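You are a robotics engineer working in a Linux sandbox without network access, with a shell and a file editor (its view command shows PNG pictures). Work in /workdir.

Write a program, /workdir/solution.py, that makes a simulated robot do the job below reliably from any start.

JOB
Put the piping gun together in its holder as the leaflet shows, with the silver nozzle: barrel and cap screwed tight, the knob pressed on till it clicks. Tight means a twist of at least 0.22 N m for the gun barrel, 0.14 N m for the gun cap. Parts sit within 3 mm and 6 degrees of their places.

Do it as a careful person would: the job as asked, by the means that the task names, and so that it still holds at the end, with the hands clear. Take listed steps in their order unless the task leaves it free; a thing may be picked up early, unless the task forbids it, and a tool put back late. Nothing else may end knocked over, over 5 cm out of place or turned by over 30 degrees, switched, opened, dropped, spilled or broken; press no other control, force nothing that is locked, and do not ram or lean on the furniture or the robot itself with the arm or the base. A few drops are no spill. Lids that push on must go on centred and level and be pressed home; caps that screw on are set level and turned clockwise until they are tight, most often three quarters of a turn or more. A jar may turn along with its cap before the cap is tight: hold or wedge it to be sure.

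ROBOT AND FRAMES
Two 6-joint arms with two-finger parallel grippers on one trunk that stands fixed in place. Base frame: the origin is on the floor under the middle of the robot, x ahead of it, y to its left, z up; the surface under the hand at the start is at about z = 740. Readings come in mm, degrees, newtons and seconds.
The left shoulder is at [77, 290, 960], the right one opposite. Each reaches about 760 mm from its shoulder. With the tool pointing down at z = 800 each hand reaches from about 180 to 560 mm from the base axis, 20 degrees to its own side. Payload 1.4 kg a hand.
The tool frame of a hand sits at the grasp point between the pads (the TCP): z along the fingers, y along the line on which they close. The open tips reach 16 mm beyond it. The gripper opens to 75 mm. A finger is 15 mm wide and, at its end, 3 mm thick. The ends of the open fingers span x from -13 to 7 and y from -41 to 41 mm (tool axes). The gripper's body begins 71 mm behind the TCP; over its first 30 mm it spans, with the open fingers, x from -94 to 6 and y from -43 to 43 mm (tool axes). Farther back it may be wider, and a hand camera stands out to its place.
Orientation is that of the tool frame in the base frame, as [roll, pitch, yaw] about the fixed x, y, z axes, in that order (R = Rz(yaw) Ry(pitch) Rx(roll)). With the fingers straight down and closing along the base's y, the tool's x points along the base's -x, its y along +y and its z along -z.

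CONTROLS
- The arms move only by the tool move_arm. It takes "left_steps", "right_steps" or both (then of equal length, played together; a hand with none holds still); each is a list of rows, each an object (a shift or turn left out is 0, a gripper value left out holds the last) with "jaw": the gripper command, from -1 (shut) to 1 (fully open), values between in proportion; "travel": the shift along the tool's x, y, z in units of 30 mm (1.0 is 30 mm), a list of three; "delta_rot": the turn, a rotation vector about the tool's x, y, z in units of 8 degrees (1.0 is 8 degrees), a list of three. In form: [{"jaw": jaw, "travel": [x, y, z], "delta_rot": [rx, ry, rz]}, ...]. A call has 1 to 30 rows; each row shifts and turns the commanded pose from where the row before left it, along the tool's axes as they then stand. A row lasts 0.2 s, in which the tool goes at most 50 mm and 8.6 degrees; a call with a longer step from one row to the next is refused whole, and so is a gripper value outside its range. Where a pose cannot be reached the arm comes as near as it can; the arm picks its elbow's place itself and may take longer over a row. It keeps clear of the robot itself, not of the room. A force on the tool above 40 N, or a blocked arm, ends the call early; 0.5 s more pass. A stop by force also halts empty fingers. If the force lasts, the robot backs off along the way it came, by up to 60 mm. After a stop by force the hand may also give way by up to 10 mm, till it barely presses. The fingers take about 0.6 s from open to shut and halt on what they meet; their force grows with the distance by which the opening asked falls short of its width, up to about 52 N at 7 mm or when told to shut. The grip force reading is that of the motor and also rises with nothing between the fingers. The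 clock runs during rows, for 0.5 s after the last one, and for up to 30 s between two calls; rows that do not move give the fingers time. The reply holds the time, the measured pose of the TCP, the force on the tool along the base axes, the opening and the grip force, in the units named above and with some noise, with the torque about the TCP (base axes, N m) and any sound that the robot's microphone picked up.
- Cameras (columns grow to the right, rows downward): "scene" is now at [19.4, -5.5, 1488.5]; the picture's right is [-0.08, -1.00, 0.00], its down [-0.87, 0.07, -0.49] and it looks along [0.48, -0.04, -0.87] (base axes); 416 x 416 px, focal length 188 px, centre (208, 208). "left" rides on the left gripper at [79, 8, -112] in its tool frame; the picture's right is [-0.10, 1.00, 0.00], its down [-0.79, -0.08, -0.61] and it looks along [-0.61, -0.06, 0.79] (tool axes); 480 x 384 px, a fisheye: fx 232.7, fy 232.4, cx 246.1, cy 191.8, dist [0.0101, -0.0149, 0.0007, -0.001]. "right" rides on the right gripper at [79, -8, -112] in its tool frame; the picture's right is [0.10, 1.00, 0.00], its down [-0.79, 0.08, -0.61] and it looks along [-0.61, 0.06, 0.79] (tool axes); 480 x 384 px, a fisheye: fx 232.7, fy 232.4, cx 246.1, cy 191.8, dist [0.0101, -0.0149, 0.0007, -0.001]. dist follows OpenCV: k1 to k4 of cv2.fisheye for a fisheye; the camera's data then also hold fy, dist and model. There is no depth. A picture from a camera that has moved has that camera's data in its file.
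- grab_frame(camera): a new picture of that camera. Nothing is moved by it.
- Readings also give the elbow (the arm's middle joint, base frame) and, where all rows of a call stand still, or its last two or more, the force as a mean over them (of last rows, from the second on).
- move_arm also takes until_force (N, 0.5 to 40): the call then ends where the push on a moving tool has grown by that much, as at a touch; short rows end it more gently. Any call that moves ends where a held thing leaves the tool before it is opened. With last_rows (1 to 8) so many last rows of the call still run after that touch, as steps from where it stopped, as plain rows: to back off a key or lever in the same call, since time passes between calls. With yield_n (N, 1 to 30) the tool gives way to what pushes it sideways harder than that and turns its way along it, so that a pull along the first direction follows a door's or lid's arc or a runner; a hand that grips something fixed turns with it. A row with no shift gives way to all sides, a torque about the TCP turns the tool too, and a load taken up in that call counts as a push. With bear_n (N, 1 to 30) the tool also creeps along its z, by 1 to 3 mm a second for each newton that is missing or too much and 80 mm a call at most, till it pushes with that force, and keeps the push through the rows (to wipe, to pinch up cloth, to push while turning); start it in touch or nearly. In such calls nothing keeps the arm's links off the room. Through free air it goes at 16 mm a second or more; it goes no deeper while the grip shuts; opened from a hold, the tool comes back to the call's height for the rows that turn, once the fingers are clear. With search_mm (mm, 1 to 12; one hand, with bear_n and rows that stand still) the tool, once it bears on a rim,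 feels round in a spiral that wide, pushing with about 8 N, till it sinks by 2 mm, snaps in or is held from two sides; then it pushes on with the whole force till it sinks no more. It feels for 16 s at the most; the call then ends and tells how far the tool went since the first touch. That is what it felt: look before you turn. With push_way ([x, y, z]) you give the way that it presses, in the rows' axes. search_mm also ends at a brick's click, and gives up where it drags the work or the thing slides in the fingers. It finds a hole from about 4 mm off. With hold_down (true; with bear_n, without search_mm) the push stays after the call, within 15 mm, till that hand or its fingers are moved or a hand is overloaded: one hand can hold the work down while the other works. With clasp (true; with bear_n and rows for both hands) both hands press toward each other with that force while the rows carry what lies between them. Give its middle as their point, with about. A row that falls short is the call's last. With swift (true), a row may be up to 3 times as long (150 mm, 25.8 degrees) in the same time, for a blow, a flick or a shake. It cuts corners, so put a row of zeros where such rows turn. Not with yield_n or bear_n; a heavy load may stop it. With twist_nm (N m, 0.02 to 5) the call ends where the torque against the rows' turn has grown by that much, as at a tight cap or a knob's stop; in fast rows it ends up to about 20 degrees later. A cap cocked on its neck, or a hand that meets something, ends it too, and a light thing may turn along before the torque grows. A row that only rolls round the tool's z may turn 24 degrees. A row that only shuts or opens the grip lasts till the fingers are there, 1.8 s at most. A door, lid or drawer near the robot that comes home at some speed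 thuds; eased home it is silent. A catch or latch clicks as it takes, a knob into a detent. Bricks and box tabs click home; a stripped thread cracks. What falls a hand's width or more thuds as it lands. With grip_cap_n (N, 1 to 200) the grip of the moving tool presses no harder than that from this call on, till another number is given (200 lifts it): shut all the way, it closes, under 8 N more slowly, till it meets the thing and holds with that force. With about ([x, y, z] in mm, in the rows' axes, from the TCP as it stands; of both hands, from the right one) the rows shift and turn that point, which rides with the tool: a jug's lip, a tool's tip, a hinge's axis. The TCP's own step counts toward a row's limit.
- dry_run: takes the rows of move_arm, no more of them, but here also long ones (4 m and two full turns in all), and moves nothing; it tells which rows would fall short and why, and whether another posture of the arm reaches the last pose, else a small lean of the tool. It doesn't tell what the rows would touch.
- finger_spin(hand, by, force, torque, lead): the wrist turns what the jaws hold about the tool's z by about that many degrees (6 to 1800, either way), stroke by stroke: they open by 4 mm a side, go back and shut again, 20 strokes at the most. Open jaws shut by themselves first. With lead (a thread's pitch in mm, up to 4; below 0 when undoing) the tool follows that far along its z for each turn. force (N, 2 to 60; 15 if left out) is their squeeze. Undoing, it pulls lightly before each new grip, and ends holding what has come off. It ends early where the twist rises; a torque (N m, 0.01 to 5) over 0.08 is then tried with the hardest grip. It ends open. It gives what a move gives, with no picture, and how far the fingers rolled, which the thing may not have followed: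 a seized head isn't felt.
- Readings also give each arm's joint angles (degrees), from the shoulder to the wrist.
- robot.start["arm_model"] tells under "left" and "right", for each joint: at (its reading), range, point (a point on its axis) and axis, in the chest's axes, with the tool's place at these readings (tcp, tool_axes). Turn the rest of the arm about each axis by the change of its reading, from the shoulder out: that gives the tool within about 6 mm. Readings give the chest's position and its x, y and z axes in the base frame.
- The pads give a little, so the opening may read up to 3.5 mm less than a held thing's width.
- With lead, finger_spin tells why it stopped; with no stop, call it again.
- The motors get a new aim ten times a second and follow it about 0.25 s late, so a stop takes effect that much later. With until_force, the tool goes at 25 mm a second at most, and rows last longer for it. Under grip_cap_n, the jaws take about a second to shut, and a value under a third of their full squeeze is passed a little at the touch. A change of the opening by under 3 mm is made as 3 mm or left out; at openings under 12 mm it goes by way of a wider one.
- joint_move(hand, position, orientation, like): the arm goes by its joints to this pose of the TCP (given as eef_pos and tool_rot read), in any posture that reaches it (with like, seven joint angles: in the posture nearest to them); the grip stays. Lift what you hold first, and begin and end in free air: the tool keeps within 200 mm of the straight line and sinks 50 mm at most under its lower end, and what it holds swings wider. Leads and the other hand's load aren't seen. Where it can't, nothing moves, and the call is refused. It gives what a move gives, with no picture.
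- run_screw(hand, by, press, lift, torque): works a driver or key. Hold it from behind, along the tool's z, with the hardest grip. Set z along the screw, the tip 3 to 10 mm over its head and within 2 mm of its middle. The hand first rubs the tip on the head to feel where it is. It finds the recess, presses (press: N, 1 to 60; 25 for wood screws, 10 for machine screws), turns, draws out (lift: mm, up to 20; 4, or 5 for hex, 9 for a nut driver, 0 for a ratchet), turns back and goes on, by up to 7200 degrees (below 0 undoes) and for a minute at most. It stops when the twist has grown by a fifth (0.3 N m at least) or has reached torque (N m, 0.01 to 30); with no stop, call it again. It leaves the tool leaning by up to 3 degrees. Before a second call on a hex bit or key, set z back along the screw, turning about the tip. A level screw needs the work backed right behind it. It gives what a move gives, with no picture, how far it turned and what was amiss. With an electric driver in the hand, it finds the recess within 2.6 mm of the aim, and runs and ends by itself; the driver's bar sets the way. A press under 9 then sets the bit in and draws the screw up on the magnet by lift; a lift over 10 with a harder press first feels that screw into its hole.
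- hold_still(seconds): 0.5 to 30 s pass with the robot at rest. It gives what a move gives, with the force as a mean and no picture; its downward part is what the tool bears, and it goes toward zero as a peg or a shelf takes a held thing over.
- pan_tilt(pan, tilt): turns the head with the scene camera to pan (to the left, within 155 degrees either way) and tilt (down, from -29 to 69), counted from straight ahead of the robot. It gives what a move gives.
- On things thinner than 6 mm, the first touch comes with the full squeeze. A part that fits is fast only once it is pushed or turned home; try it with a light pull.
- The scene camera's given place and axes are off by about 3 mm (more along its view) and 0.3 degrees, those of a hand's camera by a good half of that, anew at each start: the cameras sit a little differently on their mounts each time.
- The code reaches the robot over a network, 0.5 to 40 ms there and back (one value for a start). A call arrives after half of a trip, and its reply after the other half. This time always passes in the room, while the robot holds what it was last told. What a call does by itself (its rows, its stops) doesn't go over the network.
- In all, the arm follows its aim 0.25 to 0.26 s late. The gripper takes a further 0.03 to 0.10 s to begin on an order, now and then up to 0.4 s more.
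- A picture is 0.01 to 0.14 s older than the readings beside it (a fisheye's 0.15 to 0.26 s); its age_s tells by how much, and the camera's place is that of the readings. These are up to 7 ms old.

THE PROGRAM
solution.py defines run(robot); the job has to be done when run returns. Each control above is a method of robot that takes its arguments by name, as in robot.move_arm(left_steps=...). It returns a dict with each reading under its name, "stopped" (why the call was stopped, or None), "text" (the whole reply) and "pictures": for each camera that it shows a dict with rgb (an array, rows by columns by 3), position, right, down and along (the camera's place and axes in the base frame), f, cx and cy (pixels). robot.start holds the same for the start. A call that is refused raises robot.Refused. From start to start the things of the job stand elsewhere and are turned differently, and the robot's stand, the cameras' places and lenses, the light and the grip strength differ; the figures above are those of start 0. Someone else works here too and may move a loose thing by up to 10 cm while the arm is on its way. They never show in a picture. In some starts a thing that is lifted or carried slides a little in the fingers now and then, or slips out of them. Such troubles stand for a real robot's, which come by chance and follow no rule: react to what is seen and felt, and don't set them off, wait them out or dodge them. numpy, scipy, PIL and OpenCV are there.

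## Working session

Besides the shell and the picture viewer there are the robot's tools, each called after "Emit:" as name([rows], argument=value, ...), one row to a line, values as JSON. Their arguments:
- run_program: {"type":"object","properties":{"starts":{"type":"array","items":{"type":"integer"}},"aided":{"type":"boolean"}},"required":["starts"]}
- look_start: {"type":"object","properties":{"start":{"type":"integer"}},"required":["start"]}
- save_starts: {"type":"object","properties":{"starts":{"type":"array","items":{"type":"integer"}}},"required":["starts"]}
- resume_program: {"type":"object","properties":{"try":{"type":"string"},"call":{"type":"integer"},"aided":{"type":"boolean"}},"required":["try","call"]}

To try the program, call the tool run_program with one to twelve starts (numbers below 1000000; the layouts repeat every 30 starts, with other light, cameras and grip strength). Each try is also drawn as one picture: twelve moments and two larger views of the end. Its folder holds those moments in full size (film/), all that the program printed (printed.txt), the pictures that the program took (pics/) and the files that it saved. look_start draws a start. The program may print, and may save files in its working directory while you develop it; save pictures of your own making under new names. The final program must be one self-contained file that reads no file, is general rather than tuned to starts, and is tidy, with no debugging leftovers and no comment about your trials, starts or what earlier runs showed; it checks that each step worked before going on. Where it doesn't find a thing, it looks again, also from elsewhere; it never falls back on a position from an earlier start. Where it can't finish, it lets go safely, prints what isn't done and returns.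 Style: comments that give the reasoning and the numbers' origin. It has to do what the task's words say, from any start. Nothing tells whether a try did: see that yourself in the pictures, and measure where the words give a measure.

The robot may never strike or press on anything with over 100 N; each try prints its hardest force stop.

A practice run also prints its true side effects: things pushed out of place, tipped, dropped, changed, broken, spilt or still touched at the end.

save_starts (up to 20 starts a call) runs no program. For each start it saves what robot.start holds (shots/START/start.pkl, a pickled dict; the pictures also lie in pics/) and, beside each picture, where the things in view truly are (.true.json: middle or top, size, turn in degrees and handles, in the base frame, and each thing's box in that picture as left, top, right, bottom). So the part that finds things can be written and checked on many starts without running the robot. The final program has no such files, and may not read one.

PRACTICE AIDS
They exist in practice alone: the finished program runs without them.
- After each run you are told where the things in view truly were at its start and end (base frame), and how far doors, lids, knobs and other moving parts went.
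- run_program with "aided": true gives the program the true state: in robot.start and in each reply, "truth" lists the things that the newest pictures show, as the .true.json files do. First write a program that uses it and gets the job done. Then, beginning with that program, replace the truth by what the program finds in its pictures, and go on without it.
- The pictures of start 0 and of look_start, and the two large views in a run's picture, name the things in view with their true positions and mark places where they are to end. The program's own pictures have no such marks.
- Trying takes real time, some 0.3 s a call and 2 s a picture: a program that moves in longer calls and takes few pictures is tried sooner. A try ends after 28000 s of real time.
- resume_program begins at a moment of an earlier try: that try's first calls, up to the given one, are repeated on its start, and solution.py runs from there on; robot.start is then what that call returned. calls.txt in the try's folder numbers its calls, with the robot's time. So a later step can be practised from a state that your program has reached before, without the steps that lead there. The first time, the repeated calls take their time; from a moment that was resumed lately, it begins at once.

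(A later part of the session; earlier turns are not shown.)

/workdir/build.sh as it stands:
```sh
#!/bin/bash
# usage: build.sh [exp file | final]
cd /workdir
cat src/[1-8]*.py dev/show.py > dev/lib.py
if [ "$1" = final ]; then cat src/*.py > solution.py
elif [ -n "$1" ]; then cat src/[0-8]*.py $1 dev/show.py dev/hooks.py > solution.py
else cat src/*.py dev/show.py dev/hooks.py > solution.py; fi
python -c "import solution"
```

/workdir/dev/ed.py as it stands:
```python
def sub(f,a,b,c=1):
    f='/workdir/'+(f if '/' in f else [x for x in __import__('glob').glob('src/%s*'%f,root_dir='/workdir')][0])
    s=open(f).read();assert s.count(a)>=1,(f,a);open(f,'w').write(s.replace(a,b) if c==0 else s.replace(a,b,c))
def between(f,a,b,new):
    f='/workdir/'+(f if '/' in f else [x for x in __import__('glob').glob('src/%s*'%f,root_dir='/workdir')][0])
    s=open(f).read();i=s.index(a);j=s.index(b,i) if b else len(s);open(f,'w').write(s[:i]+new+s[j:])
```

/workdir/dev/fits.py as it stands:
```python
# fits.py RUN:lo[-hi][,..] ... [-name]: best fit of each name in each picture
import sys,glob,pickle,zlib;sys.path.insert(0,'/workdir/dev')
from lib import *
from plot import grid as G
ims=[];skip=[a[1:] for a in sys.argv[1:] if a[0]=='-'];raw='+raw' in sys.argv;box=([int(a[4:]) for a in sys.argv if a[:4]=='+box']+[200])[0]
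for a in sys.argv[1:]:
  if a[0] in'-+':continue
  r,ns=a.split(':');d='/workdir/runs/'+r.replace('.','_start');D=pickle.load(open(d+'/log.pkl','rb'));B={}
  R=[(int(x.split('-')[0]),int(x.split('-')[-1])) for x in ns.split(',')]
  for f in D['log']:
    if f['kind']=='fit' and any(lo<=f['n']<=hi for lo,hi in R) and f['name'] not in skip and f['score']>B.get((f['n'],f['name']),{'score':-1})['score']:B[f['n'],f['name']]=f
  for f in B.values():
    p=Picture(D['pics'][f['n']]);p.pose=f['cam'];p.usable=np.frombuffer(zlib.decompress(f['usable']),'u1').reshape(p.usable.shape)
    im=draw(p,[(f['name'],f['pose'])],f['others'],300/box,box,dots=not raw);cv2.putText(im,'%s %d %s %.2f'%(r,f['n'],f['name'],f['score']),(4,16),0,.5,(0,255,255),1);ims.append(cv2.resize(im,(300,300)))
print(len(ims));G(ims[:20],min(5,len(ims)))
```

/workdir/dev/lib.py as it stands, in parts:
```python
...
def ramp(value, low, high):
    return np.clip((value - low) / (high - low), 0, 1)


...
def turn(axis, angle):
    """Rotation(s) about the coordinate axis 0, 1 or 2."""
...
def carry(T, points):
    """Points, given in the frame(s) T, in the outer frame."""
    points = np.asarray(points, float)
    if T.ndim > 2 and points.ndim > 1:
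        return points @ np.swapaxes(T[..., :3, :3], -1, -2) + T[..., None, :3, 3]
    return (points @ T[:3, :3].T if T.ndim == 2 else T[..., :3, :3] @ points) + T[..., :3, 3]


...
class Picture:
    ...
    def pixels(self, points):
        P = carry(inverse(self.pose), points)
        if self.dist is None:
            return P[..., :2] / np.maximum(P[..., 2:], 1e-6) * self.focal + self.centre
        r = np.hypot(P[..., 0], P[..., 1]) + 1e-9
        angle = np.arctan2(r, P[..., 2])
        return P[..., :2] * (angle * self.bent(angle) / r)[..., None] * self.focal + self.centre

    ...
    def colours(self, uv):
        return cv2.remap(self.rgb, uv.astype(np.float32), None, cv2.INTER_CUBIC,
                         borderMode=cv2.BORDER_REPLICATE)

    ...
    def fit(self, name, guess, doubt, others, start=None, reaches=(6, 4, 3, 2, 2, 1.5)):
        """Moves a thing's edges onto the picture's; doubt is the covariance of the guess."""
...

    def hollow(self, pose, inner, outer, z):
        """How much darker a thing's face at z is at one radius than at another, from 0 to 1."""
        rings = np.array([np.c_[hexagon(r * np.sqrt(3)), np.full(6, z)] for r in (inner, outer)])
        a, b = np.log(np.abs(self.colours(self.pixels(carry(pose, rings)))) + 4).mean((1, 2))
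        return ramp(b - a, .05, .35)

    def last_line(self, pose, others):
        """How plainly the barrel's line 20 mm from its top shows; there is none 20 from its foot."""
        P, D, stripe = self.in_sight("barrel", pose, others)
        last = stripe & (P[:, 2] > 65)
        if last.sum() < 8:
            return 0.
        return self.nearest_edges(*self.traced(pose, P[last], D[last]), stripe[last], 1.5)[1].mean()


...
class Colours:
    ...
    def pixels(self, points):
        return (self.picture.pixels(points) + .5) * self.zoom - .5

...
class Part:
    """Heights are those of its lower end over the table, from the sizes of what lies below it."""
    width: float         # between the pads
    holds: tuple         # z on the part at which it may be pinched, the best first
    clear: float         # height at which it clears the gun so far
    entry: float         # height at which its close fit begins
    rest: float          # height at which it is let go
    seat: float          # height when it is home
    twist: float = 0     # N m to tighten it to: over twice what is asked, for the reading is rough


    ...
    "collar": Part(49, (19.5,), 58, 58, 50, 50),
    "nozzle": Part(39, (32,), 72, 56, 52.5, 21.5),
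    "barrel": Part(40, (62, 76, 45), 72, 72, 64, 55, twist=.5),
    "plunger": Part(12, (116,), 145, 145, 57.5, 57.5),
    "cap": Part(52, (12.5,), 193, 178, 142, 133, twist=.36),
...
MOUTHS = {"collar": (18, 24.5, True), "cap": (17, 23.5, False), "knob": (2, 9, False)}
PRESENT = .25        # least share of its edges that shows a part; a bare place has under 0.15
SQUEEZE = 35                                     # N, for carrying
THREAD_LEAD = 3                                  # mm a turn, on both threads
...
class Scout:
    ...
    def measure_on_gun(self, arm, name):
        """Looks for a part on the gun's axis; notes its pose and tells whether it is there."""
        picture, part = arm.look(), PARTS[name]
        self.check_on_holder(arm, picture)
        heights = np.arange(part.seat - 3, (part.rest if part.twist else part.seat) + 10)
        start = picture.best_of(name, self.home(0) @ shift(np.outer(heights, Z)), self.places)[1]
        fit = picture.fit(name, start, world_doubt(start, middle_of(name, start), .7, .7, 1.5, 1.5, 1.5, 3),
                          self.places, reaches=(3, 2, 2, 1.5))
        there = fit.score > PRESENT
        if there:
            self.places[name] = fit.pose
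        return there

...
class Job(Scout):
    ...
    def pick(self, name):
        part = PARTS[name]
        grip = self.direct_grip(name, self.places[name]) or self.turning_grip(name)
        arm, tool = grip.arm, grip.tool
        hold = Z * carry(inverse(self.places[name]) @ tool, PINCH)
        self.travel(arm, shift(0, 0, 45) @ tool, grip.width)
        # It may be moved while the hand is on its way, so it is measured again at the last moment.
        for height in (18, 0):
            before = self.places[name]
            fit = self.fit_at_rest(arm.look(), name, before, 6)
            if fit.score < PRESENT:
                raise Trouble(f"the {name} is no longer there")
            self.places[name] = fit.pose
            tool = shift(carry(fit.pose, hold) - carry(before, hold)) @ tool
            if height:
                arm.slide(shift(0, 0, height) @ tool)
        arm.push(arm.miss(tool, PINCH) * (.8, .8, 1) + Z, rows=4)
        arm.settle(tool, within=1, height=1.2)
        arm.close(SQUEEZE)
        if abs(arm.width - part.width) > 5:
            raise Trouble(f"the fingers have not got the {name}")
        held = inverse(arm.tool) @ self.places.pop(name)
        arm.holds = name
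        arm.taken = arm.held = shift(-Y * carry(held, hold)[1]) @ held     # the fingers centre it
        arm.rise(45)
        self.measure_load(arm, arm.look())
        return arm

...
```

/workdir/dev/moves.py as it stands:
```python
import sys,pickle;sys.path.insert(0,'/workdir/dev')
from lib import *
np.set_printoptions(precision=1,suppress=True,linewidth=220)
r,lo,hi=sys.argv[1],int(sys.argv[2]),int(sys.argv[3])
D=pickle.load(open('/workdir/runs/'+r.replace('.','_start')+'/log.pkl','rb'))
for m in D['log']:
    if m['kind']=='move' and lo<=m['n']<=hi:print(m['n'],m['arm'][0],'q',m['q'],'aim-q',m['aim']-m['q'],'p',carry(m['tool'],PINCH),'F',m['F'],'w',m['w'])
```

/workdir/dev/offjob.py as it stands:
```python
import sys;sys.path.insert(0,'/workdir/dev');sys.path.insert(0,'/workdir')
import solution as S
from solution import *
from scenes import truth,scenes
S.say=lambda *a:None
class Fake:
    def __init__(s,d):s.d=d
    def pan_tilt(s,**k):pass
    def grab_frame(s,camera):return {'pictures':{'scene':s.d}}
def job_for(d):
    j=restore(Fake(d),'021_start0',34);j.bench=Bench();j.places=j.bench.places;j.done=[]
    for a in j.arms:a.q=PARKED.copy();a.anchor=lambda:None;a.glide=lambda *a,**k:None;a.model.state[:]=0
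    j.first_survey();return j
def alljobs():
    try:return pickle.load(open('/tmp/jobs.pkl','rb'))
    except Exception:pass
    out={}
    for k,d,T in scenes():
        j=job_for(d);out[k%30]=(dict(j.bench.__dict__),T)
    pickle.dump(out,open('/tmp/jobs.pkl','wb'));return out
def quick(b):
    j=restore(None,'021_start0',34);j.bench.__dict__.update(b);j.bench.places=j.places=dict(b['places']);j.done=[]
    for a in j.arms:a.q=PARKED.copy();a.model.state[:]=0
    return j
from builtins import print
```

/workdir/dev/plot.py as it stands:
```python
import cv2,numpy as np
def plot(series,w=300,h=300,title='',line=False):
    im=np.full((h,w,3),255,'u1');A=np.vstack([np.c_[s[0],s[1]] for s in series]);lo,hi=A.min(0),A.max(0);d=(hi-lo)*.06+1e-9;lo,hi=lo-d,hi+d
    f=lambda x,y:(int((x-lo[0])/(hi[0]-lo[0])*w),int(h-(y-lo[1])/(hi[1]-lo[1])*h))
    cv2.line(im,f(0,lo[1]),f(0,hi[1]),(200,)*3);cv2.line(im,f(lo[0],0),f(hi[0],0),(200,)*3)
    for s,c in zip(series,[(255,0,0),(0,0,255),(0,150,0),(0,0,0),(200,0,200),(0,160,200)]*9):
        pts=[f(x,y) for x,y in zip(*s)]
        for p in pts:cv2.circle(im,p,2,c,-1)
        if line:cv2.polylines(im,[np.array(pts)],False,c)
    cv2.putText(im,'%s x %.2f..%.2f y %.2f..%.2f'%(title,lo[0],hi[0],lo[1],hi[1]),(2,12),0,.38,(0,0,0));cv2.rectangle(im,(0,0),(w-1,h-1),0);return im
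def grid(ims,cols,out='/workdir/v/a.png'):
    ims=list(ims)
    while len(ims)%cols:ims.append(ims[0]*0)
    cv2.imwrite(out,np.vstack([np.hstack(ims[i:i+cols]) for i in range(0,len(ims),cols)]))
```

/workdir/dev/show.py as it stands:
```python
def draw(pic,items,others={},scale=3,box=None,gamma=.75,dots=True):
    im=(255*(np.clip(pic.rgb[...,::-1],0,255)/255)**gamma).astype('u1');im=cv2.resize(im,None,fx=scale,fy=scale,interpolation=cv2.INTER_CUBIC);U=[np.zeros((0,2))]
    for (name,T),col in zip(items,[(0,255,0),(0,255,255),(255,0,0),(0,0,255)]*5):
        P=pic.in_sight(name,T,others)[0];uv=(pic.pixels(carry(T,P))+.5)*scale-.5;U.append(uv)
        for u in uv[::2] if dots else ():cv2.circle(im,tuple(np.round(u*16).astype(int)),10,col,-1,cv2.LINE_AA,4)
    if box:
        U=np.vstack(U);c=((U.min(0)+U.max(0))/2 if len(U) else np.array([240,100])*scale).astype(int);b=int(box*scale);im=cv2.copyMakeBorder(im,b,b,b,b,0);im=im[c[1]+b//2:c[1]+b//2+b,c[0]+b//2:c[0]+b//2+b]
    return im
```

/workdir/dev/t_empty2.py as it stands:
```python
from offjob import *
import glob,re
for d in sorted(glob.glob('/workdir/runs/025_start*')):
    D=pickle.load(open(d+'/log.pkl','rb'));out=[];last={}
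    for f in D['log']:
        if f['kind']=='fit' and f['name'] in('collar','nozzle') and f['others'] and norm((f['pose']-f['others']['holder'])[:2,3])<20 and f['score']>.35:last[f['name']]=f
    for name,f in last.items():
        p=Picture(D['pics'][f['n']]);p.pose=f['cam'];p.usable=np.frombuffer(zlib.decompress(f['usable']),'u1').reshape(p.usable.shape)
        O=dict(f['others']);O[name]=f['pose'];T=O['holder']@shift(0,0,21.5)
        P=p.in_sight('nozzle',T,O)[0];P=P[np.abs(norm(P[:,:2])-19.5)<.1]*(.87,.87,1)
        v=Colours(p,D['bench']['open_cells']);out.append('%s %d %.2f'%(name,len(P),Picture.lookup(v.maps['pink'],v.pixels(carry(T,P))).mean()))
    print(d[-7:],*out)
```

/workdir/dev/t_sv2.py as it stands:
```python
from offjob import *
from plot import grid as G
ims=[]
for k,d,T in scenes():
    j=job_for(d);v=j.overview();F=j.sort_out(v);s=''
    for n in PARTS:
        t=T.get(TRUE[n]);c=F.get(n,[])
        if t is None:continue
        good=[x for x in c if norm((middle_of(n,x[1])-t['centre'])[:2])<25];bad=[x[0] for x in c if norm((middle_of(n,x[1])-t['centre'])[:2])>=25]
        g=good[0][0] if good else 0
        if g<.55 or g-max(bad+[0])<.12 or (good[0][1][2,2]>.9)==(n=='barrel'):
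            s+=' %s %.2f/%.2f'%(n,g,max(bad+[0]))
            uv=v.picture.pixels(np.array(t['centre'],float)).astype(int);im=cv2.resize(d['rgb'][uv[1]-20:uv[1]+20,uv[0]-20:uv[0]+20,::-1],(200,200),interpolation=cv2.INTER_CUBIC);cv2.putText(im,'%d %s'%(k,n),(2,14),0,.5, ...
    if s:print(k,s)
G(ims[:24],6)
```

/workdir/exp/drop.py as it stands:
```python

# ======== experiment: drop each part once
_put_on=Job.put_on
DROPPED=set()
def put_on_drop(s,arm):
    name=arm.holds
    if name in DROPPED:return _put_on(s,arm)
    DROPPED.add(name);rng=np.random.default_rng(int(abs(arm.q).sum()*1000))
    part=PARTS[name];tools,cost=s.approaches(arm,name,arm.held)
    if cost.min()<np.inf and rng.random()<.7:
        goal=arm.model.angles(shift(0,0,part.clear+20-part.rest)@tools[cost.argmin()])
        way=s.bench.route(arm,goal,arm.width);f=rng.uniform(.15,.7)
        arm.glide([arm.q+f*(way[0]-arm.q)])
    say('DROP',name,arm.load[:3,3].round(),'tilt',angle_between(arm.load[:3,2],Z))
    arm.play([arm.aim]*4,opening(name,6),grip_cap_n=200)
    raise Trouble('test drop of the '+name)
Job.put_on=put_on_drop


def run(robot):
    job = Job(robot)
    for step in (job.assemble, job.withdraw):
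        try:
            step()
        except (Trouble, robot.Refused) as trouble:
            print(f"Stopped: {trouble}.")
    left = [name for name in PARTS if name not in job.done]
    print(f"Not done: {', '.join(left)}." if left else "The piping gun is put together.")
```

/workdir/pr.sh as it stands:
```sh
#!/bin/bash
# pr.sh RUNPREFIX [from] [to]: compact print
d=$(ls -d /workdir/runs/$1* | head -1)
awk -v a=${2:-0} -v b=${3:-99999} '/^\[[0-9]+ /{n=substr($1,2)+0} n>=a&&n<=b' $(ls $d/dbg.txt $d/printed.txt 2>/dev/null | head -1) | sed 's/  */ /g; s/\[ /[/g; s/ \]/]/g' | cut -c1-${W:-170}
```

```bash
cd /workdir; sed -i 's|        v=Colours.*|        U=P*(1/16.96,1/16.96,0);lg=lambda r:np.log(p.colours(p.pixels(carry(T,U*r+Z*32.8))[None])[0]+4);a,b=lg(10.5),lg(14);c=lg(17);out.append("%s hollow %.2f vis %.2f red %.2f"%(name,p.hollow(T,10,14,32.8),(b-a).mean(),(c[:,0]-c[:,1]).mean()))|' dev/t_empty2.py; cd dev; python t_empty2.py; cd ..; python dev/fits.py 025.10:60-72,100-110 025.13:95-108 025.5:70-82,112-120 -holder +raw +box120
```

```text
_start1
start10 collar hollow 0.95 vis 0.39 red 0.76 nozzle hollow 1.00 vis 1.30 red 0.31
start11 collar hollow 1.00 vis 0.21 red 0.87 nozzle hollow 1.00 vis 1.23 red 0.39
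start13 collar hollow 1.00 vis 0.20 red 0.68 nozzle hollow 1.00 vis 0.98 red 0.38
start14 collar hollow 0.90 vis 0.22 red 0.65
_start3 collar hollow 1.00 vis 0.19 red 0.93 nozzle hollow 1.00 vis 0.93 red 0.44
_start4 collar hollow 0.62 vis 0.45 red 0.77 nozzle hollow 1.00 vis 1.19 red 0.29
_start5 collar hollow 1.00 vis 0.58 red 0.79 nozzle hollow 1.00 vis 1.64 red 0.29
_start6 collar hollow 0.99 vis 0.59 red 0.84 nozzle hollow 1.00 vis 0.99 red 0.38
_start7
_start8 collar hollow 1.00 vis 0.46 red 0.75 nozzle hollow 1.00 vis 1.00 red 0.38
_start9 collar hollow 1.00 vis 0.38 red 0.87 nozzle hollow 1.00 vis 1.09 red 0.44
4
```

View /workdir/v/a.png

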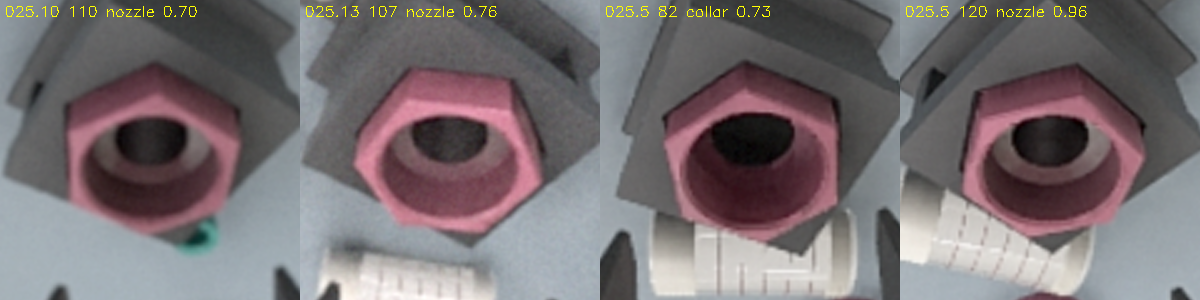

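```bash
cd /workdir; PYTHONPATH=dev python - <<'E'
from ed import *
between('40','    def hollow(','    def last_line','''    def ring(self, pose, radius, z):
        """Logarithms of the colours along a circle round a thing's axis."""
        points = carry(pose @ turn(2, np.arange(0, 360, 15)), (radius, 0, z))
        return np.log(np.abs(self.colours(self.pixels(points)[None])[0]) + 4)

    def hollow(self, pose, inner, outer, z):
        """How much darker a thing's face at z is at one radius than at another, from 0 to 1."""
        return ramp(np.mean(self.ring(pose, outer, z) - self.ring(pose, inner, z)), .05, .35)

    def steel_in(self, collar):
        """Whether the collar's floor is covered: steel mirrors only half of the pink round it."""
        floor, rim = (self.ring(collar, radius, z) @ (1, -1, 0) for radius, z in ((17, 4.5), (22.7, 22)))
        return np.percentile(floor, 20) < .8 * np.median(rim)

''')
sub('80','''        there = fit.score > PRESENT
''','''        there = fit.score > part.proof and (name != "nozzle" or picture.steel_in(self.places["collar"]))
''')
sub('80',"            if fit.score < PRESENT:","            if fit.score < part.proof:")
sub('80','''PRESENT = .25        # least share of its edges that shows a part; a bare place has under 0.15
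''','')
sub('80','''    twist: float = 0 ''','''    proof: float = .33   # share of its edges that shows it to be there; less for white on white
    twist: float = 0 ''')
sub('80','''    "nozzle": Part(39, (32,), 72, 56, 52.5, 21.5),
    "barrel": Part(40, (62, 76, 45), 72, 72, 64, 55, twist=.5),
    "plunger": Part(12, (116,), 145, 145, 57.5, 57.5),''','''    "nozzle": Part(39, (32,), 72, 56, 52.5, 21.5, proof=.25),
    "barrel": Part(40, (62, 76, 45), 72, 72, 64, 55, proof=.24, twist=.5),
    "plunger": Part(12, (116,), 145, 145, 57.5, 57.5, proof=.22),''')
E
./build.sh exp/drop.py; sed -i 's|        U=P.*|        C=O["holder"]@shift(0,0,50);fl,rim=(p.ring(C,r,z)@(1,-1,0) for r,z in((17,4.5),(22.7,22)));out.append("%s %.2f"%(name,np.percentile(fl,20)/np.median(rim)))|' dev/t_empty2.py; cd dev; python t_empty2.py | tr '\n' ';'; python t_sv2.py
```

```text
_start1;start10 collar 1.05 nozzle 0.48;start11 collar 1.13 nozzle 0.64;start13 collar 1.06 nozzle 0.65;start14 collar 1.09;_start3 collar 1.11 nozzle 0.63;_start4 collar 1.13 nozzle 0.49;_start5 collar 1.06 nozzle 0.49;_start6 collar 1.12 nozzle 0.73;_start7;_start8 collar 1.07 nozzle 0.62;_start9 collar 1.13 nozzle 0.60;39  nozzle 0.86/0.76
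58  nozzle 0.65/0.56
```

```bash
cd /workdir; sed -i 's/< .8 \* np.median(rim)/< .88 * np.median(rim)/' src/40_camera.py; ./build.sh exp/drop.py
```

```text
(no output)
```

Emit:
run_program(starts=[60,61,62,63,64,65,66,67], aided=true)

```text
start 60: the program ran to its end; ended at 1206 s after 860 calls; force stops 0; side effects: none; picture: runs/027_start60/film.png
truly, at the start (base frame, mm): gun collar middle [531.0, 153.0, 752.0], turned -12.0 degrees; round nozzle middle [599.0, 1.0, 757.0], turned -54.0 degrees; gun plunger middle [312.0, -96.0, 807.0], turned -128.0 degrees; dose sleeve middle [399.0, -133.0, 751.0], turned -141.0 degrees; gun barrel middle [289.0, 85.0, 760.0], turned -85.0 degrees; gun cap middle [374.0, -243.0, 749.0], turned 12.0 degrees; gun knob middle [538.0, -53.0, 752.0], turned -97.0 degrees; star nozzle middle [425.0, 154.0, 762.0], turned -90.0 degrees; nozzle block middle [425.0, 190.0, 750.0], turned -90.0 degrees; mill crank middle [340.0, 490.0, 749.0], turned 0.0 degrees; long shaft roller middle [453.0, 532.0, 770.0], turned 16.0 degrees; thumb nut middle [330.0, 575.0, 748.0], turned -90.0 degrees
truly, at the end (base frame, mm): gun collar middle [435.0, 0.0, 802.0], turned 28.0 degrees; gun plunger middle [435.0, 1.0, 865.0], turned -62.0 degrees; dose sleeve middle [435.0, 0.0, 902.0], turned -35.0 degrees; gun barrel middle [435.0, 0.0, 840.0], turned -170.0 degrees; gun cap middle [435.0, 0.0, 882.0], turned 63.0 degrees; gun knob middle [435.0, 1.0, 935.0], turned -98.0 degrees; thumb nut middle [330.0, 575.0, 748.0], turned -90.0 degrees; mill crank middle [340.0, 490.0, 749.0], turned 0.0 degrees; thumb nut middle [330.0, 635.0, 748.0], turned -90.0 degrees; long shaft roller middle [453.0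, 532.0, 770.0], turned 16.0 degrees; roller rest middle [495.0, 555.0, 747.0], turned -90.0 degrees; short shaft roller middle [537.0, 555.0, 770.0], turned 1.0 degrees
66 Trouble: test drop of the collar.
141 Trouble: test drop of the nozzle.
215 Trouble: test drop of the barrel.
420 Trouble: test drop of the plunger.
497 Trouble: test drop of the cap.
705 Trouble: test drop of the sleeve.
789 Trouble: test drop of the knob.
860 The piping gun is put together.

start 61: the program ran to its end; ended at 1379 s after 976 calls; force stops 0; side effects: none; picture: runs/027_start61/film.png
truly, at the start (base frame, mm): gun collar middle [217.0, 272.0, 752.0], turned 170.0 degrees; round nozzle middle [509.0, -23.0, 757.0], turned 4.0 degrees; gun plunger middle [281.0, -94.0, 807.0], turned -115.0 degrees; dose sleeve middle [270.0, -40.0, 751.0], turned 147.0 degrees; gun barrel middle [463.0, -159.0, 760.0], turned 36.0 degrees; gun cap middle [344.0, -234.0, 749.0], turned 108.0 degrees; gun knob middle [289.0, 146.0, 752.0], turned -38.0 degrees; star nozzle middle [375.0, 204.0, 762.0], turned -90.0 degrees; nozzle block middle [375.0, 240.0, 750.0], turned -90.0 degrees; leaflet middle [697.0, 108.0, 873.0], turned -90.0 degrees
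truly, at the end (base frame, mm): gun collar middle [385.0, 50.0, 802.0], turned -150.0 degrees; dose sleeve middle [385.0, 50.0, 902.0], turned 151.0 degrees; gun barrel middle [385.0, 50.0, 840.0], turned -115.0 degrees; gun cap middle [385.0, 50.0, 882.0], turned -171.0 degrees; gun knob middle [385.0, 50.0, 935.0], turned 135.0 degrees; mill crank middle [290.0, 540.0, 749.0], turned 0.0 degrees; thumb nut middle [280.0, 625.0, 748.0], turned -90.0 degrees; long shaft roller middle [403.0, 582.0, 770.0], turned 16.0 degrees; thumb nut middle [280.0, 685.0, 748.0], turned -90.0 degrees; roller rest middle [445.0, 605.0, 747.0], turned -90.0 degrees; short shaft roller middle [487.0, 605.0, 770.0], turned 1.0 degrees; nozzle block middle [375.0, 240.0, 750.0], turned -90.0 degrees; star nozzle middle [375.0, 204.0, 762.0], turned -90.0 degrees
66 Trouble: test drop of the collar.
136 Trouble: test drop of the nozzle.
218 Trouble: test drop of the barrel.
414 Trouble: test drop of the plunger.
458 Trouble: the plunger has to be taken anew.
532 Trouble: test drop of the cap.
734 Trouble: test drop of the sleeve.
810 Trouble: test drop of the knob.
828 Trouble: the knob is no longer there.
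846 Trouble: the knob is no longer there.
867 Trouble: stopped in row 1 (left hand): the arm was blocked (forearm on something outside); the commanded pose is now the measured one.
902 Trouble: the knob has to be taken anew.
976 The piping gun is put together.

start 62: the program ran to its end; ended at 1225 s after 903 calls; force stops 0; side effects: none; picture: runs/027_start62/film.png
truly, at the start (base frame, mm): gun collar middle [373.0, -8.0, 752.0], turned 73.0 degrees; round nozzle middle [577.0, 297.0, 757.0], turned -15.0 degrees; gun plunger middle [437.0, -147.0, 807.0], turned 70.0 degrees; dose sleeve middle [283.0, -126.0, 751.0], turned -35.0 degrees; gun barrel middle [361.0, 206.0, 760.0], turned -125.0 degrees; gun cap middle [573.0, 93.0, 749.0], turned -10.0 degrees; gun knob middle [370.0, -184.0, 752.0], turned -70.0 degrees; mill crank middle [390.0, 490.0, 749.0], turned 0.0 degrees; thumb nut middle [380.0, 575.0, 748.0], turned -90.0 degrees; thumb nut middle [380.0, 635.0, 748.0], turned -90.0 degrees; long shaft roller middle [503.0, 532.0, 770.0], turned 16.0 degrees; roller rest middle [545.0, 555.0, 747.0], turned -90.0 degrees; short shaft roller middle [587.0, 555.0, 770.0], turned 1.0 degrees; nozzle block middle [475.0, 190.0, 750.0], turned -90.0 degrees; star nozzle middle [475.0, 154.0, 762.0], turned -90.0 degrees
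truly, at the end (base frame, mm): gun collar middle [485.0, 0.0, 802.0], turned 88.0 degrees; gun plunger middle [485.0, 0.0, 865.0], turned 114.0 degrees; dose sleeve middle [486.0, 1.0, 902.0], turned -48.0 degrees; gun barrel middle [485.0, 0.0, 840.0], turned 128.0 degrees; gun cap middle [485.0, 0.0, 882.0], turned -114.0 degrees; gun knob middle [381.0, -151.0, 752.0], turned 105.0 degrees; thumb nut middle [380.0, 575.0, 748.0], turned -90.0 degrees; mill crank middle [390.0, 490.0, 749.0], turned 0.0 degrees; thumb nut middle [380.0, 635.0, 748.0], turned -90.0 degrees; long shaft roller middle [503.0, 532.0, 770.0], turned 16.0 degrees; roller rest middle [545.0, 555.0, 747.0], turned -90.0 degrees; short shaft roller middle [587.0, 555.0, 770.0], turned 1.0 degrees
66 Trouble: test drop of the collar.
136 Trouble: test drop of the nozzle.
206 Trouble: test drop of the barrel.
409 Trouble: test drop of the plunger.
451 Trouble: the plunger has to be taken anew.
525 Trouble: test drop of the cap.
724 Trouble: test drop of the sleeve.
794 Trouble: test drop of the knob.
830 Trouble: the knob has to be taken anew.
861 Trouble: there is no place to put the knob down.
863 Trouble: there is no place to put the knob down.
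865 Trouble: there is no place to put the knob down.
867 Trouble: there is no place to put the knob down.
869 Trouble: there is no place to put the knob down.
871 Trouble: there is no place to put the knob down.
873 Trouble: there is no place to put the knob down.
875 Trouble: there is no place to put the knob down.
875 Stopped: the knob could not be fitted.
903 Not done: knob.

start 63: the program ran to its end; ended at 1181 s after 882 calls; force stops 0; side effects: none; picture: runs/027_start63/film.png
truly, at the start (base frame, mm): gun collar middle [290.0, 327.0, 752.0], turned -89.0 degrees; round nozzle middle [257.0, -19.0, 757.0], turned -74.0 degrees; gun plunger middle [463.0, -245.0, 807.0], turned 172.0 degrees; dose sleeve middle [222.0, -93.0, 751.0], turned 59.0 degrees; gun barrel middle [529.0, 104.0, 760.0], turned 63.0 degrees; gun cap middle [402.0, -129.0, 749.0], turned -121.0 degrees; gun knob middle [281.0, 187.0, 752.0], turned 20.0 degrees; star nozzle middle [375.0, 204.0, 762.0], turned -90.0 degrees; nozzle block middle [375.0, 240.0, 750.0], turned -90.0 degrees; mill crank middle [290.0, 540.0, 749.0], turned 0.0 degrees; leaflet middle [711.0, 86.0, 873.0], turned -86.0 degrees
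truly, at the end (base frame, mm): gun collar middle [385.0, 50.0, 802.0], turned 148.0 degrees; dose sleeve middle [385.0, 50.0, 902.0], turned 92.0 degrees; gun barrel middle [385.0, 50.0, 840.0], turned 87.0 degrees; gun cap middle [385.0, 50.0, 882.0], turned -117.0 degrees; gun knob middle [384.0, 50.0, 935.0], turned 38.0 degrees; mill crank middle [290.0, 540.0, 749.0], turned 0.0 degrees; thumb nut middle [280.0, 625.0, 748.0], turned -90.0 degrees; long shaft roller middle [403.0, 582.0, 770.0], turned 16.0 degrees; thumb nut middle [280.0, 685.0, 748.0], turned -90.0 degrees; roller rest middle [445.0, 605.0, 747.0], turned -90.0 degrees; short shaft roller middle [487.0, 605.0, 770.0], turned 1.0 degrees; nozzle block middle [374.0, 241.0, 750.0], turned -89.0 degrees; star nozzle middle [375.0, 205.0, 763.0], turned -90.0 degrees
65 Trouble: test drop of the collar.
134 Trouble: test drop of the nozzle.
204 Trouble: test drop of the barrel.
249 Trouble: the barrel has to be taken anew.
452 Trouble: test drop of the plunger.
526 Trouble: test drop of the cap.
724 Trouble: test drop of the sleeve.
797 Trouble: test drop of the knob.
882 The piping gun is put together.

start 64: the program ran to its end; ended at 434 s after 275 calls; force stops 0; side effects: none; picture: runs/027_start64/film.png
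truly, at the start (base frame, mm): gun collar middle [294.0, 83.0, 752.0], turned -58.0 degrees; round nozzle middle [525.0, 166.0, 757.0], turned -180.0 degrees; gun plunger middle [583.0, 40.0, 807.0], turned 57.0 degrees; dose sleeve middle [365.0, 102.0, 751.0], turned -136.0 degrees; gun barrel middle [399.0, -90.0, 760.0], turned -151.0 degrees; gun cap middle [542.0, -197.0, 749.0], turned 71.0 degrees; gun knob middle [311.0, -234.0, 752.0], turned -17.0 degrees; star nozzle middle [425.0, 204.0, 762.0], turned -90.0 degrees; nozzle block middle [425.0, 240.0, 750.0], turned -90.0 degrees
truly, at the end (base frame, mm): gun collar middle [435.0, 51.0, 802.0], turned -30.0 degrees; round nozzle middle [435.0, 51.0, 778.0], turned 155.0 degrees; gun plunger middle [583.0, 40.0, 807.0], turned 57.0 degrees; dose sleeve middle [365.0, 102.0, 751.0], turned -136.0 degrees; gun barrel middle [576.0, -25.0, 760.0], turned -143.0 degrees; gun cap middle [542.0, -197.0, 749.0], turned 70.0 degrees; gun knob middle [311.0, -234.0, 752.0], turned -17.0 degrees; mill crank middle [340.0, 540.0, 749.0], turned 0.0 degrees; thumb nut middle [330.0, 625.0, 748.0], turned -90.0 degrees; thumb nut middle [330.0, 685.0, 748.0], turned -90.0 degrees; long shaft roller middle [453.0, 582.0, 770.0], turned 16.0 degrees; roller rest middle [495.0, 605.0, 747.0], turned -90.0 degrees; short shaft roller middle [537.0, 605.0, 770.0], turned 1.0 degrees; nozzle block middle [425.0, 240.0, 750.0], turned -90.0 degrees; star nozzle middle [425.0, 204.0, 762.0], turned -90.0 degrees
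65 Trouble: test drop of the collar.
138 Trouble: test drop of the nozzle.
217 Trouble: test drop of the barrel.
243 Trouble: there is no place to put the barrel down.
245 Trouble: there is no place to put the barrel down.
247 Trouble: there is no place to put the barrel down.
249 Trouble: there is no place to put the barrel down.
251 Trouble: there is no place to put the barrel down.
253 Trouble: there is no place to put the barrel down.
255 Trouble: there is no place to put the barrel down.
257 Trouble: there is no place to put the barrel down.
259 Trouble: there is no place to put the barrel down.
259 Stopped: the barrel could not be fitted.
275 Not done: barrel, plunger, cap, sleeve, knob.

start 65: the program ran to its end; ended at 788 s after 529 calls; force stops 0; side effects: none; picture: runs/027_start65/film.png
truly, at the start (base frame, mm): gun collar middle [473.0, 388.0, 752.0], turned 59.0 degrees; round nozzle middle [256.0, 192.0, 757.0], turned -68.0 degrees; gun plunger middle [524.0, 190.0, 807.0], turned -43.0 degrees; dose sleeve middle [507.0, -226.0, 751.0], turned -170.0 degrees; gun barrel middle [418.0, -23.0, 760.0], turned 22.0 degrees; gun cap middle [502.0, -72.0, 749.0], turned -131.0 degrees; gun knob middle [521.0, 109.0, 752.0], turned 130.0 degrees; star nozzle middle [375.0, 204.0, 762.0], turned -90.0 degrees; nozzle block middle [375.0, 240.0, 750.0], turned -90.0 degrees; mill crank middle [290.0, 540.0, 749.0], turned 0.0 degrees; long shaft roller middle [403.0, 582.0, 770.0], turned 16.0 degrees; thumb nut middle [280.0, 625.0, 748.0], turned -90.0 degrees; roller rest middle [445.0, 605.0, 747.0], turned -90.0 degrees
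truly, at the end (base frame, mm): gun collar middle [385.0, 50.0, 802.0], turned -92.0 degrees; gun plunger middle [428.0, 149.0, 752.0], turned -69.0 degrees; dose sleeve middle [507.0, -226.0, 751.0], turned -170.0 degrees; gun barrel middle [385.0, 50.0, 840.0], turned -86.0 degrees; gun cap middle [502.0, -72.0, 749.0], turned -131.0 degrees; gun knob middle [526.0, 104.0, 752.0], turned 134.0 degrees; mill crank middle [290.0, 540.0, 749.0], turned 0.0 degrees; thumb nut middle [280.0, 625.0, 748.0], turned -90.0 degrees; long shaft roller middle [403.0, 582.0, 770.0], turned 16.0 degrees; thumb nut middle [280.0, 685.0, 748.0], turned -90.0 degrees; roller rest middle [445.0, 605.0, 747.0], turned -90.0 degrees; short shaft roller middle [487.0, 605.0, 770.0], turned 1.0 degrees; nozzle block middle [375.0, 240.0, 750.0], turned -90.0 degrees; star nozzle middle [375.0, 204.0, 762.0], turned -90.0 degrees
69 Trouble: test drop of the collar.
139 Trouble: test drop of the nozzle.
216 Trouble: test drop of the barrel.
417 Trouble: test drop of the plunger.
430 Trouble: the plunger lies where no grip takes it.
442 Trouble: the plunger lies where no grip takes it.
455 Trouble: the plunger lies where no grip takes it.
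467 Trouble: the plunger lies where no grip takes it.
479 Trouble: the plunger lies where no grip takes it.
492 Trouble: the plunger lies where no grip takes it.
504 Trouble: the plunger lies where no grip takes it.
516 Trouble: the plunger lies where no grip takes it.
528 Trouble: the plunger lies where no grip takes it.
528 Stopped: the plunger could not be fitted.
529 Not done: plunger, cap, sleeve, knob.

start 66: the program ran to its end; ended at 1127 s after 767 calls; force stops 4, the hardest at 47 N; side effects: none; picture: runs/027_start66/film.png
truly, at the start (base frame, mm): gun collar middle [259.0, 166.0, 752.0], turned -59.0 degrees; round nozzle middle [587.0, 93.0, 757.0], turned 11.0 degrees; gun plunger middle [295.0, -152.0, 807.0], turned 18.0 degrees; dose sleeve middle [408.0, -85.0, 751.0], turned -145.0 degrees; gun barrel middle [565.0, -38.0, 760.0], turned 59.0 degrees; gun cap middle [526.0, -134.0, 749.0], turned 13.0 degrees; gun knob middle [261.0, 25.0, 752.0], turned 96.0 degrees; star nozzle middle [425.0, 154.0, 762.0], turned -90.0 degrees; nozzle block middle [425.0, 190.0, 750.0], turned -90.0 degrees; mill crank middle [340.0, 490.0, 749.0], turned 0.0 degrees
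truly, at the end (base frame, mm): gun collar middle [435.0, 0.0, 802.0], turned -91.0 degrees; gun plunger middle [434.0, 0.0, 865.0], turned 96.0 degrees; dose sleeve middle [422.0, -79.0, 751.0], turned -131.0 degrees; gun barrel middle [435.0, 0.0, 840.0], turned -38.0 degrees; gun cap middle [528.0, -49.0, 749.0], turned -177.0 degrees; gun knob middle [261.0, 25.0, 752.0], turned 96.0 degrees; thumb nut middle [330.0, 575.0, 748.0], turned -90.0 degrees; mill crank middle [340.0, 490.0, 749.0], turned 0.0 degrees; thumb nut middle [330.0, 635.0, 748.0], turned -90.0 degrees; long shaft roller middle [453.0, 532.0, 770.0], turned 16.0 degrees; roller rest middle [495.0, 555.0, 747.0], turned -90.0 degrees; short shaft roller middle [537.0, 555.0, 770.0], turned 1.0 degrees; nozzle block middle [425.0, 190.0, 750.0], turned -90.0 degrees
64 Trouble: test drop of the collar.
133 Trouble: test drop of the nozzle.
202 Trouble: test drop of the barrel.
239 Trouble: the barrel has to be taken anew.
434 Trouble: test drop of the plunger.
477 Trouble: the plunger has to be taken anew.
551 Trouble: test drop of the cap.
579 Trouble: stopped in row 1 (right hand): the force on the tool passed its limit at 47 N (the readings are from after the stop); the commanded pose is now the measured one.
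604 Trouble: stopped in row 1 (right hand): the force on the tool passed its limit at 42 N (the readings are from after the stop); the commanded pose is now the measured one.
630 Trouble: stopped in row 1 (right hand): the force on the tool passed its limit at 40 N (the readings are from after the stop); the commanded pose is now the measured one.
643 Trouble: the cap lies where no grip takes it.
670 Trouble: stopped in row 1 (left hand): the arm was blocked (hand on something outside); the commanded pose is now the measured one.
699 Trouble: stopped in row 1 (left hand): the arm was blocked (hand on something outside); the commanded pose is now the measured one.
712 Trouble: the cap lies where no grip takes it.
739 Trouble: stopped in row 1 (left hand): the arm was blocked (hand on something outside); the commanded pose is now the measured one.
765 Trouble: stopped in row 1 (right hand): the force on the tool passed its limit at 44 N (the readings are from after the stop); the commanded pose is now the measured one.
765 Stopped: the cap could not be fitted.
767 Not done: cap, sleeve, knob.

start 67: the program ran to its end; ended at 297 s after 141 calls; force stops 0; side effects: none; picture: runs/027_start67/film.png
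truly, at the start (base frame, mm): gun collar middle [226.0, 4.0, 752.0], turned 164.0 degrees; round nozzle middle [237.0, -82.0, 757.0], turned 139.0 degrees; gun plunger middle [546.0, -50.0, 807.0], turned -179.0 degrees; dose sleeve middle [528.0, -148.0, 751.0], turned 116.0 degrees; gun barrel middle [444.0, -11.0, 760.0], turned 101.0 degrees; gun cap middle [432.0, -192.0, 749.0], turned 106.0 degrees; gun knob middle [562.0, -248.0, 752.0], turned 5.0 degrees; star nozzle middle [375.0, 104.0, 762.0], turned -90.0 degrees; nozzle block middle [375.0, 140.0, 750.0], turned -90.0 degrees; mill crank middle [290.0, 440.0, 749.0], turned 0.0 degrees; leaflet middle [723.0, -12.0, 873.0], turned -89.0 degrees
truly, at the end (base frame, mm): gun collar middle [181.0, -59.0, 752.0], turned 164.0 degrees; round nozzle middle [237.0, -82.0, 757.0], turned 139.0 degrees; gun plunger middle [546.0, -50.0, 807.0], turned -179.0 degrees; dose sleeve middle [528.0, -148.0, 751.0], turned 116.0 degrees; gun barrel middle [444.0, -11.0, 760.0], turned 101.0 degrees; gun cap middle [432.0, -192.0, 749.0], turned 106.0 degrees; gun knob middle [562.0, -248.0, 752.0], turned 5.0 degrees; thumb nut middle [280.0, 525.0, 748.0], turned -90.0 degrees; mill crank middle [290.0, 440.0, 749.0], turned 0.0 degrees; thumb nut middle [280.0, 585.0, 748.0], turned -90.0 degrees; long shaft roller middle [403.0, 482.0, 770.0], turned 16.0 degrees; roller rest middle [445.0, 505.0, 747.0], turned -90.0 degrees; short shaft roller middle [487.0, 505.0, 770.0], turned 1.0 degrees; flour drawer middle [315.0, 870.0, 761.0], turned -90.0 degrees
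54 Trouble: the collar is no longer there.
63 Trouble: the collar lies where no grip takes it.
72 Trouble: the collar lies where no grip takes it.
81 Trouble: the collar lies where no grip takes it.
90 Trouble: the collar lies where no grip takes it.
99 Trouble: the collar lies where no grip takes it.
109 Trouble: the collar lies where no grip takes it.
119 Trouble: the collar lies where no grip takes it.
128 Trouble: the collar lies where no grip takes it.
140 Trouble: no hand can get a look at the collar.
140 Stopped: the collar could not be fitted.
141 Not done: collar, nozzle, barrel, plunger, cap, sleeve, knob.
```

```bash
cd /workdir; W=135 ./pr.sh 027_start66 550 582 | grep -v 'fit holder\|stops so far\|SNAP\|PRINT\|< add' | cut -c1-135 | tail -22; python dev/moves.py 027.66 572 580; W=135 ./pr.sh 027_start61 810 870 | grep 'recogn\|fit knob\|TROUBLE\|DROP\|turning'; python dev/moves.py 027.61 858 868
```

```text
[551 780] !! move_arm None {'heard': 'thud'}
[551 780] < put_on TROUBLE test drop of the cap
[551 780] > recover cap
[555 785] > add cap
[555 785] > find cap
[555 785] > survey
[558 791] > inspect cap
[561 799] around 1.00 overlap 0.97
[561 799] recognise cap [523.5 -48.5 748.8] tilt 179 head 92 truth [524.0, -48.0, 749.0] yaw -177.0 tilt 180
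[564 803] around 0.97 overlap 0.96
[564 803] recognise cap [521.1 -49.9 748.1] tilt 180 head 85 truth [524.0, -48.0, 749.0] yaw -177.0 tilt 180
[564 803] < inspect True
[564 803] > pick cap
[564 803] > turning_grip cap
[568 812] fit cap 0.96 d [0.52 -0.68 1.49 -0.06 0.02 0.01] mid [522.6 -46.6 746.6] tilt 179.8 [524.0, -48.0, 749.0] yaw -177.0 tilt 180
[571 815] fit cap 0.95 d [-0.36 -0.08 0.09 -0.12 0.06 -0.04] mid [522.9 -46.6 746.5] tilt 179.7 [524.0, -48.0, 749.0] yaw -177.0 tilt 1
[579 821] !! move_arm stopped in row 1 (right hand): the force on the tool passed its limit at 47 N (the readings are from after the st
[579 821] < pick TROUBLE stopped in row 1 (right hand): the force on the tool passed its limit at 47 N (the readings are from after the
[579 821] > recover cap
[582 825] > add cap
[582 825] > find cap
[582 825] > survey
572 r q [11.1 74.7 52.6 52.7 45.4 96.2] aim-q [ 0.6  2.2 -0.6 -1.5 -0.1  0. ] p [525.5 -48.2 763.2] F [-4.5, -1.1, 6.5] w 73.8
573 r q [11.1 75.1 52.1 52.6 45.2 96.5] aim-q [ 0.7  3.4  0.  -3.3  0.  -0.1] p [526.9 -47.5 762.3] F [-3.6, -2.7, 11.7] w 73.8
574 r q [11.1 75.2 52.1 52.5 44.6 96.5] aim-q [ 0.8  4.6  0.7 -5.2  0.6  0.1] p [526.7 -46.6 763.2] F [-3.7, -3.6, 13.7] w 73.6
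575 r q [11.1 75.2 52.3 51.8 44.1 97.1] aim-q [ 0.9  6.2  0.6 -6.4  1.1 -0.4] p [527.9 -45.6 763.6] F [-3.2, -4.5, 18.1] w 73.6
576 r q [10.8 75.6 52.  51.5 42.5 97.2] aim-q [ 1.2  7.4  1.3 -8.1  2.7 -0.5] p [529.3 -45.6 766.2] F [-4.3, -6.1, 22.7] w 73.6
577 r q [10.5 75.9 52.  51.2 41.2 97.4] aim-q [  1.5   9.    1.7 -10.1   4.1  -0.6] p [530.  -45.7 767.5] F [-13.6, -10.1, 29.1] w 73.1
578 r q [10.2 76.3 52.  50.8 39.6 97.4] aim-q [  1.8  10.8   1.7 -12.    5.6  -0.6] p [530.7 -46.4 768.7] F [-8.5, -10.0, 33.7] w 73.1
579 r q [ 9.8 76.3 51.5 50.6 37.8 98.6] aim-q [-0.1  0.  -0.   0.  -0.   0.1] p [535.4 -46.8 775.9] F [-1.4, 1.6, -0.7] w 74.1
580 r q [ 9.8 76.2 51.  51.8 38.8 97.9] aim-q [ 0.   0.1  0.4 -1.2 -1.   0.6] p [534.6 -48.2 775.7] F [-1.4, -1.7, 2.6] w 73.8
[810 1113] < put_on TROUBLE test drop of the knob
[810 1113] < add TROUBLE test drop of the knob
[820 1129] recognise knob [244.7 194. 750.6] tilt 180 head 128 truth [242.0, 189.0, 752.0] yaw 131.0 tilt 180
[823 1135] recognise knob [245. 194.1 750.6] tilt 180 head 172 truth [242.0, 189.0, 752.0] yaw 131.0 tilt 180
[823 1135] > turning_grip knob
[828 1151] fit knob 0.32 d [-0.7 0.18 0.78 -0.22 -0.03 0.22] mid [243.7 192.4 749.9] tilt 179.6 [242.0, 189.0, 752.0] yaw 131.0 tilt 18
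[828 1151] < pick TROUBLE the knob is no longer there
[828 1151] < add TROUBLE the knob is no longer there
[838 1172] recognise knob [245.3 193.7 751.1] tilt 180 head 116 truth [242.0, 189.0, 752.0] yaw 131.0 tilt 180
[841 1177] recognise knob [245.4 194.4 751.] tilt 180 head 113 truth [242.0, 189.0, 752.0] yaw 131.0 tilt 180
[841 1177] > turning_grip knob
[846 1195] fit knob 0.32 d [-0.57 0.45 1. -0.18 0.05 0.03] mid [244. 192.9 750.] tilt 179.6 [242.0, 189.0, 752.0] yaw 131.0 tilt 180
[846 1195] < pick TROUBLE the knob is no longer there
[846 1195] < add TROUBLE the knob is no longer there
[856 1213] recognise knob [246. 193.8 751.2] tilt 180 head -151 truth [242.0, 189.0, 752.0] yaw 131.0 tilt 180
[859 1219] recognise knob [244.3 194.2 750.8] tilt 180 head 124 truth [242.0, 189.0, 752.0] yaw 131.0 tilt 180
[859 1219] > turning_grip knob
[862 1225] fit knob 0.63 d [-0.13 -0.37 1.3 0.04 -0.19 0.07] mid [244.5 193.8 749.5] tilt 179.9 [242.0, 189.0, 752.0] yaw 131.0 tilt 18
[865 1227] fit knob 0.60 d [0.07 0.41 1.11 0.16 -0.15 0.11] mid [244.5 194.2 748.4] tilt 179.7 [242.0, 189.0, 752.0] yaw 131.0 tilt 180
[867 1229] < pick TROUBLE stopped in row 1 (left hand): the arm was blocked (forearm on something outside); the commanded pose is now t
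[867 1229] < add TROUBLE stopped in row 1 (left hand): the arm was blocked (forearm on something outside); the commanded pose is now th
860 l q [ 49.5  50.3 100.   70.4 105.8 -16. ] aim-q [ 0.1 -0.1  0.4  0.2  0.3  0.1] p [245.5 192.3 792.9] F [0.0, -0.2, -0.8] w 56.5
863 l q [ 49.5  52.9  99.1  70.2 105.8 -15.9] aim-q [ 0.1  2.1  0.4 -3.4  0.2  0.1] p [244.4 193.4 783.6] F [-3.7, 2.8, 2.5] w 56.5
866 l q [ 49.6  54.5  96.7  73.9 105.8 -15.9] aim-q [  0.1   6.6   0.9 -11.4   0.2   0. ] p [244.4 193.2 789.8] F [-3.5, 3.4, 9.2] w 56.5
867 l q [ 49.6  54.1  96.7  76.7 105.8 -15.9] aim-q [-0.1 -0.  -0.   0.   0.  -0.1] p [241.  197.1 801.4] F [0.4, -0.6, -0.6] w 56.5
868 l q [ 49.6  54.1  96.6  76.5 105.8 -15.9] aim-q [0.  0.  0.  0.2 0.  0. ] p [241.4 196.6 800.6] F [-0.6, -0.4, 0.8] w 56.5
```

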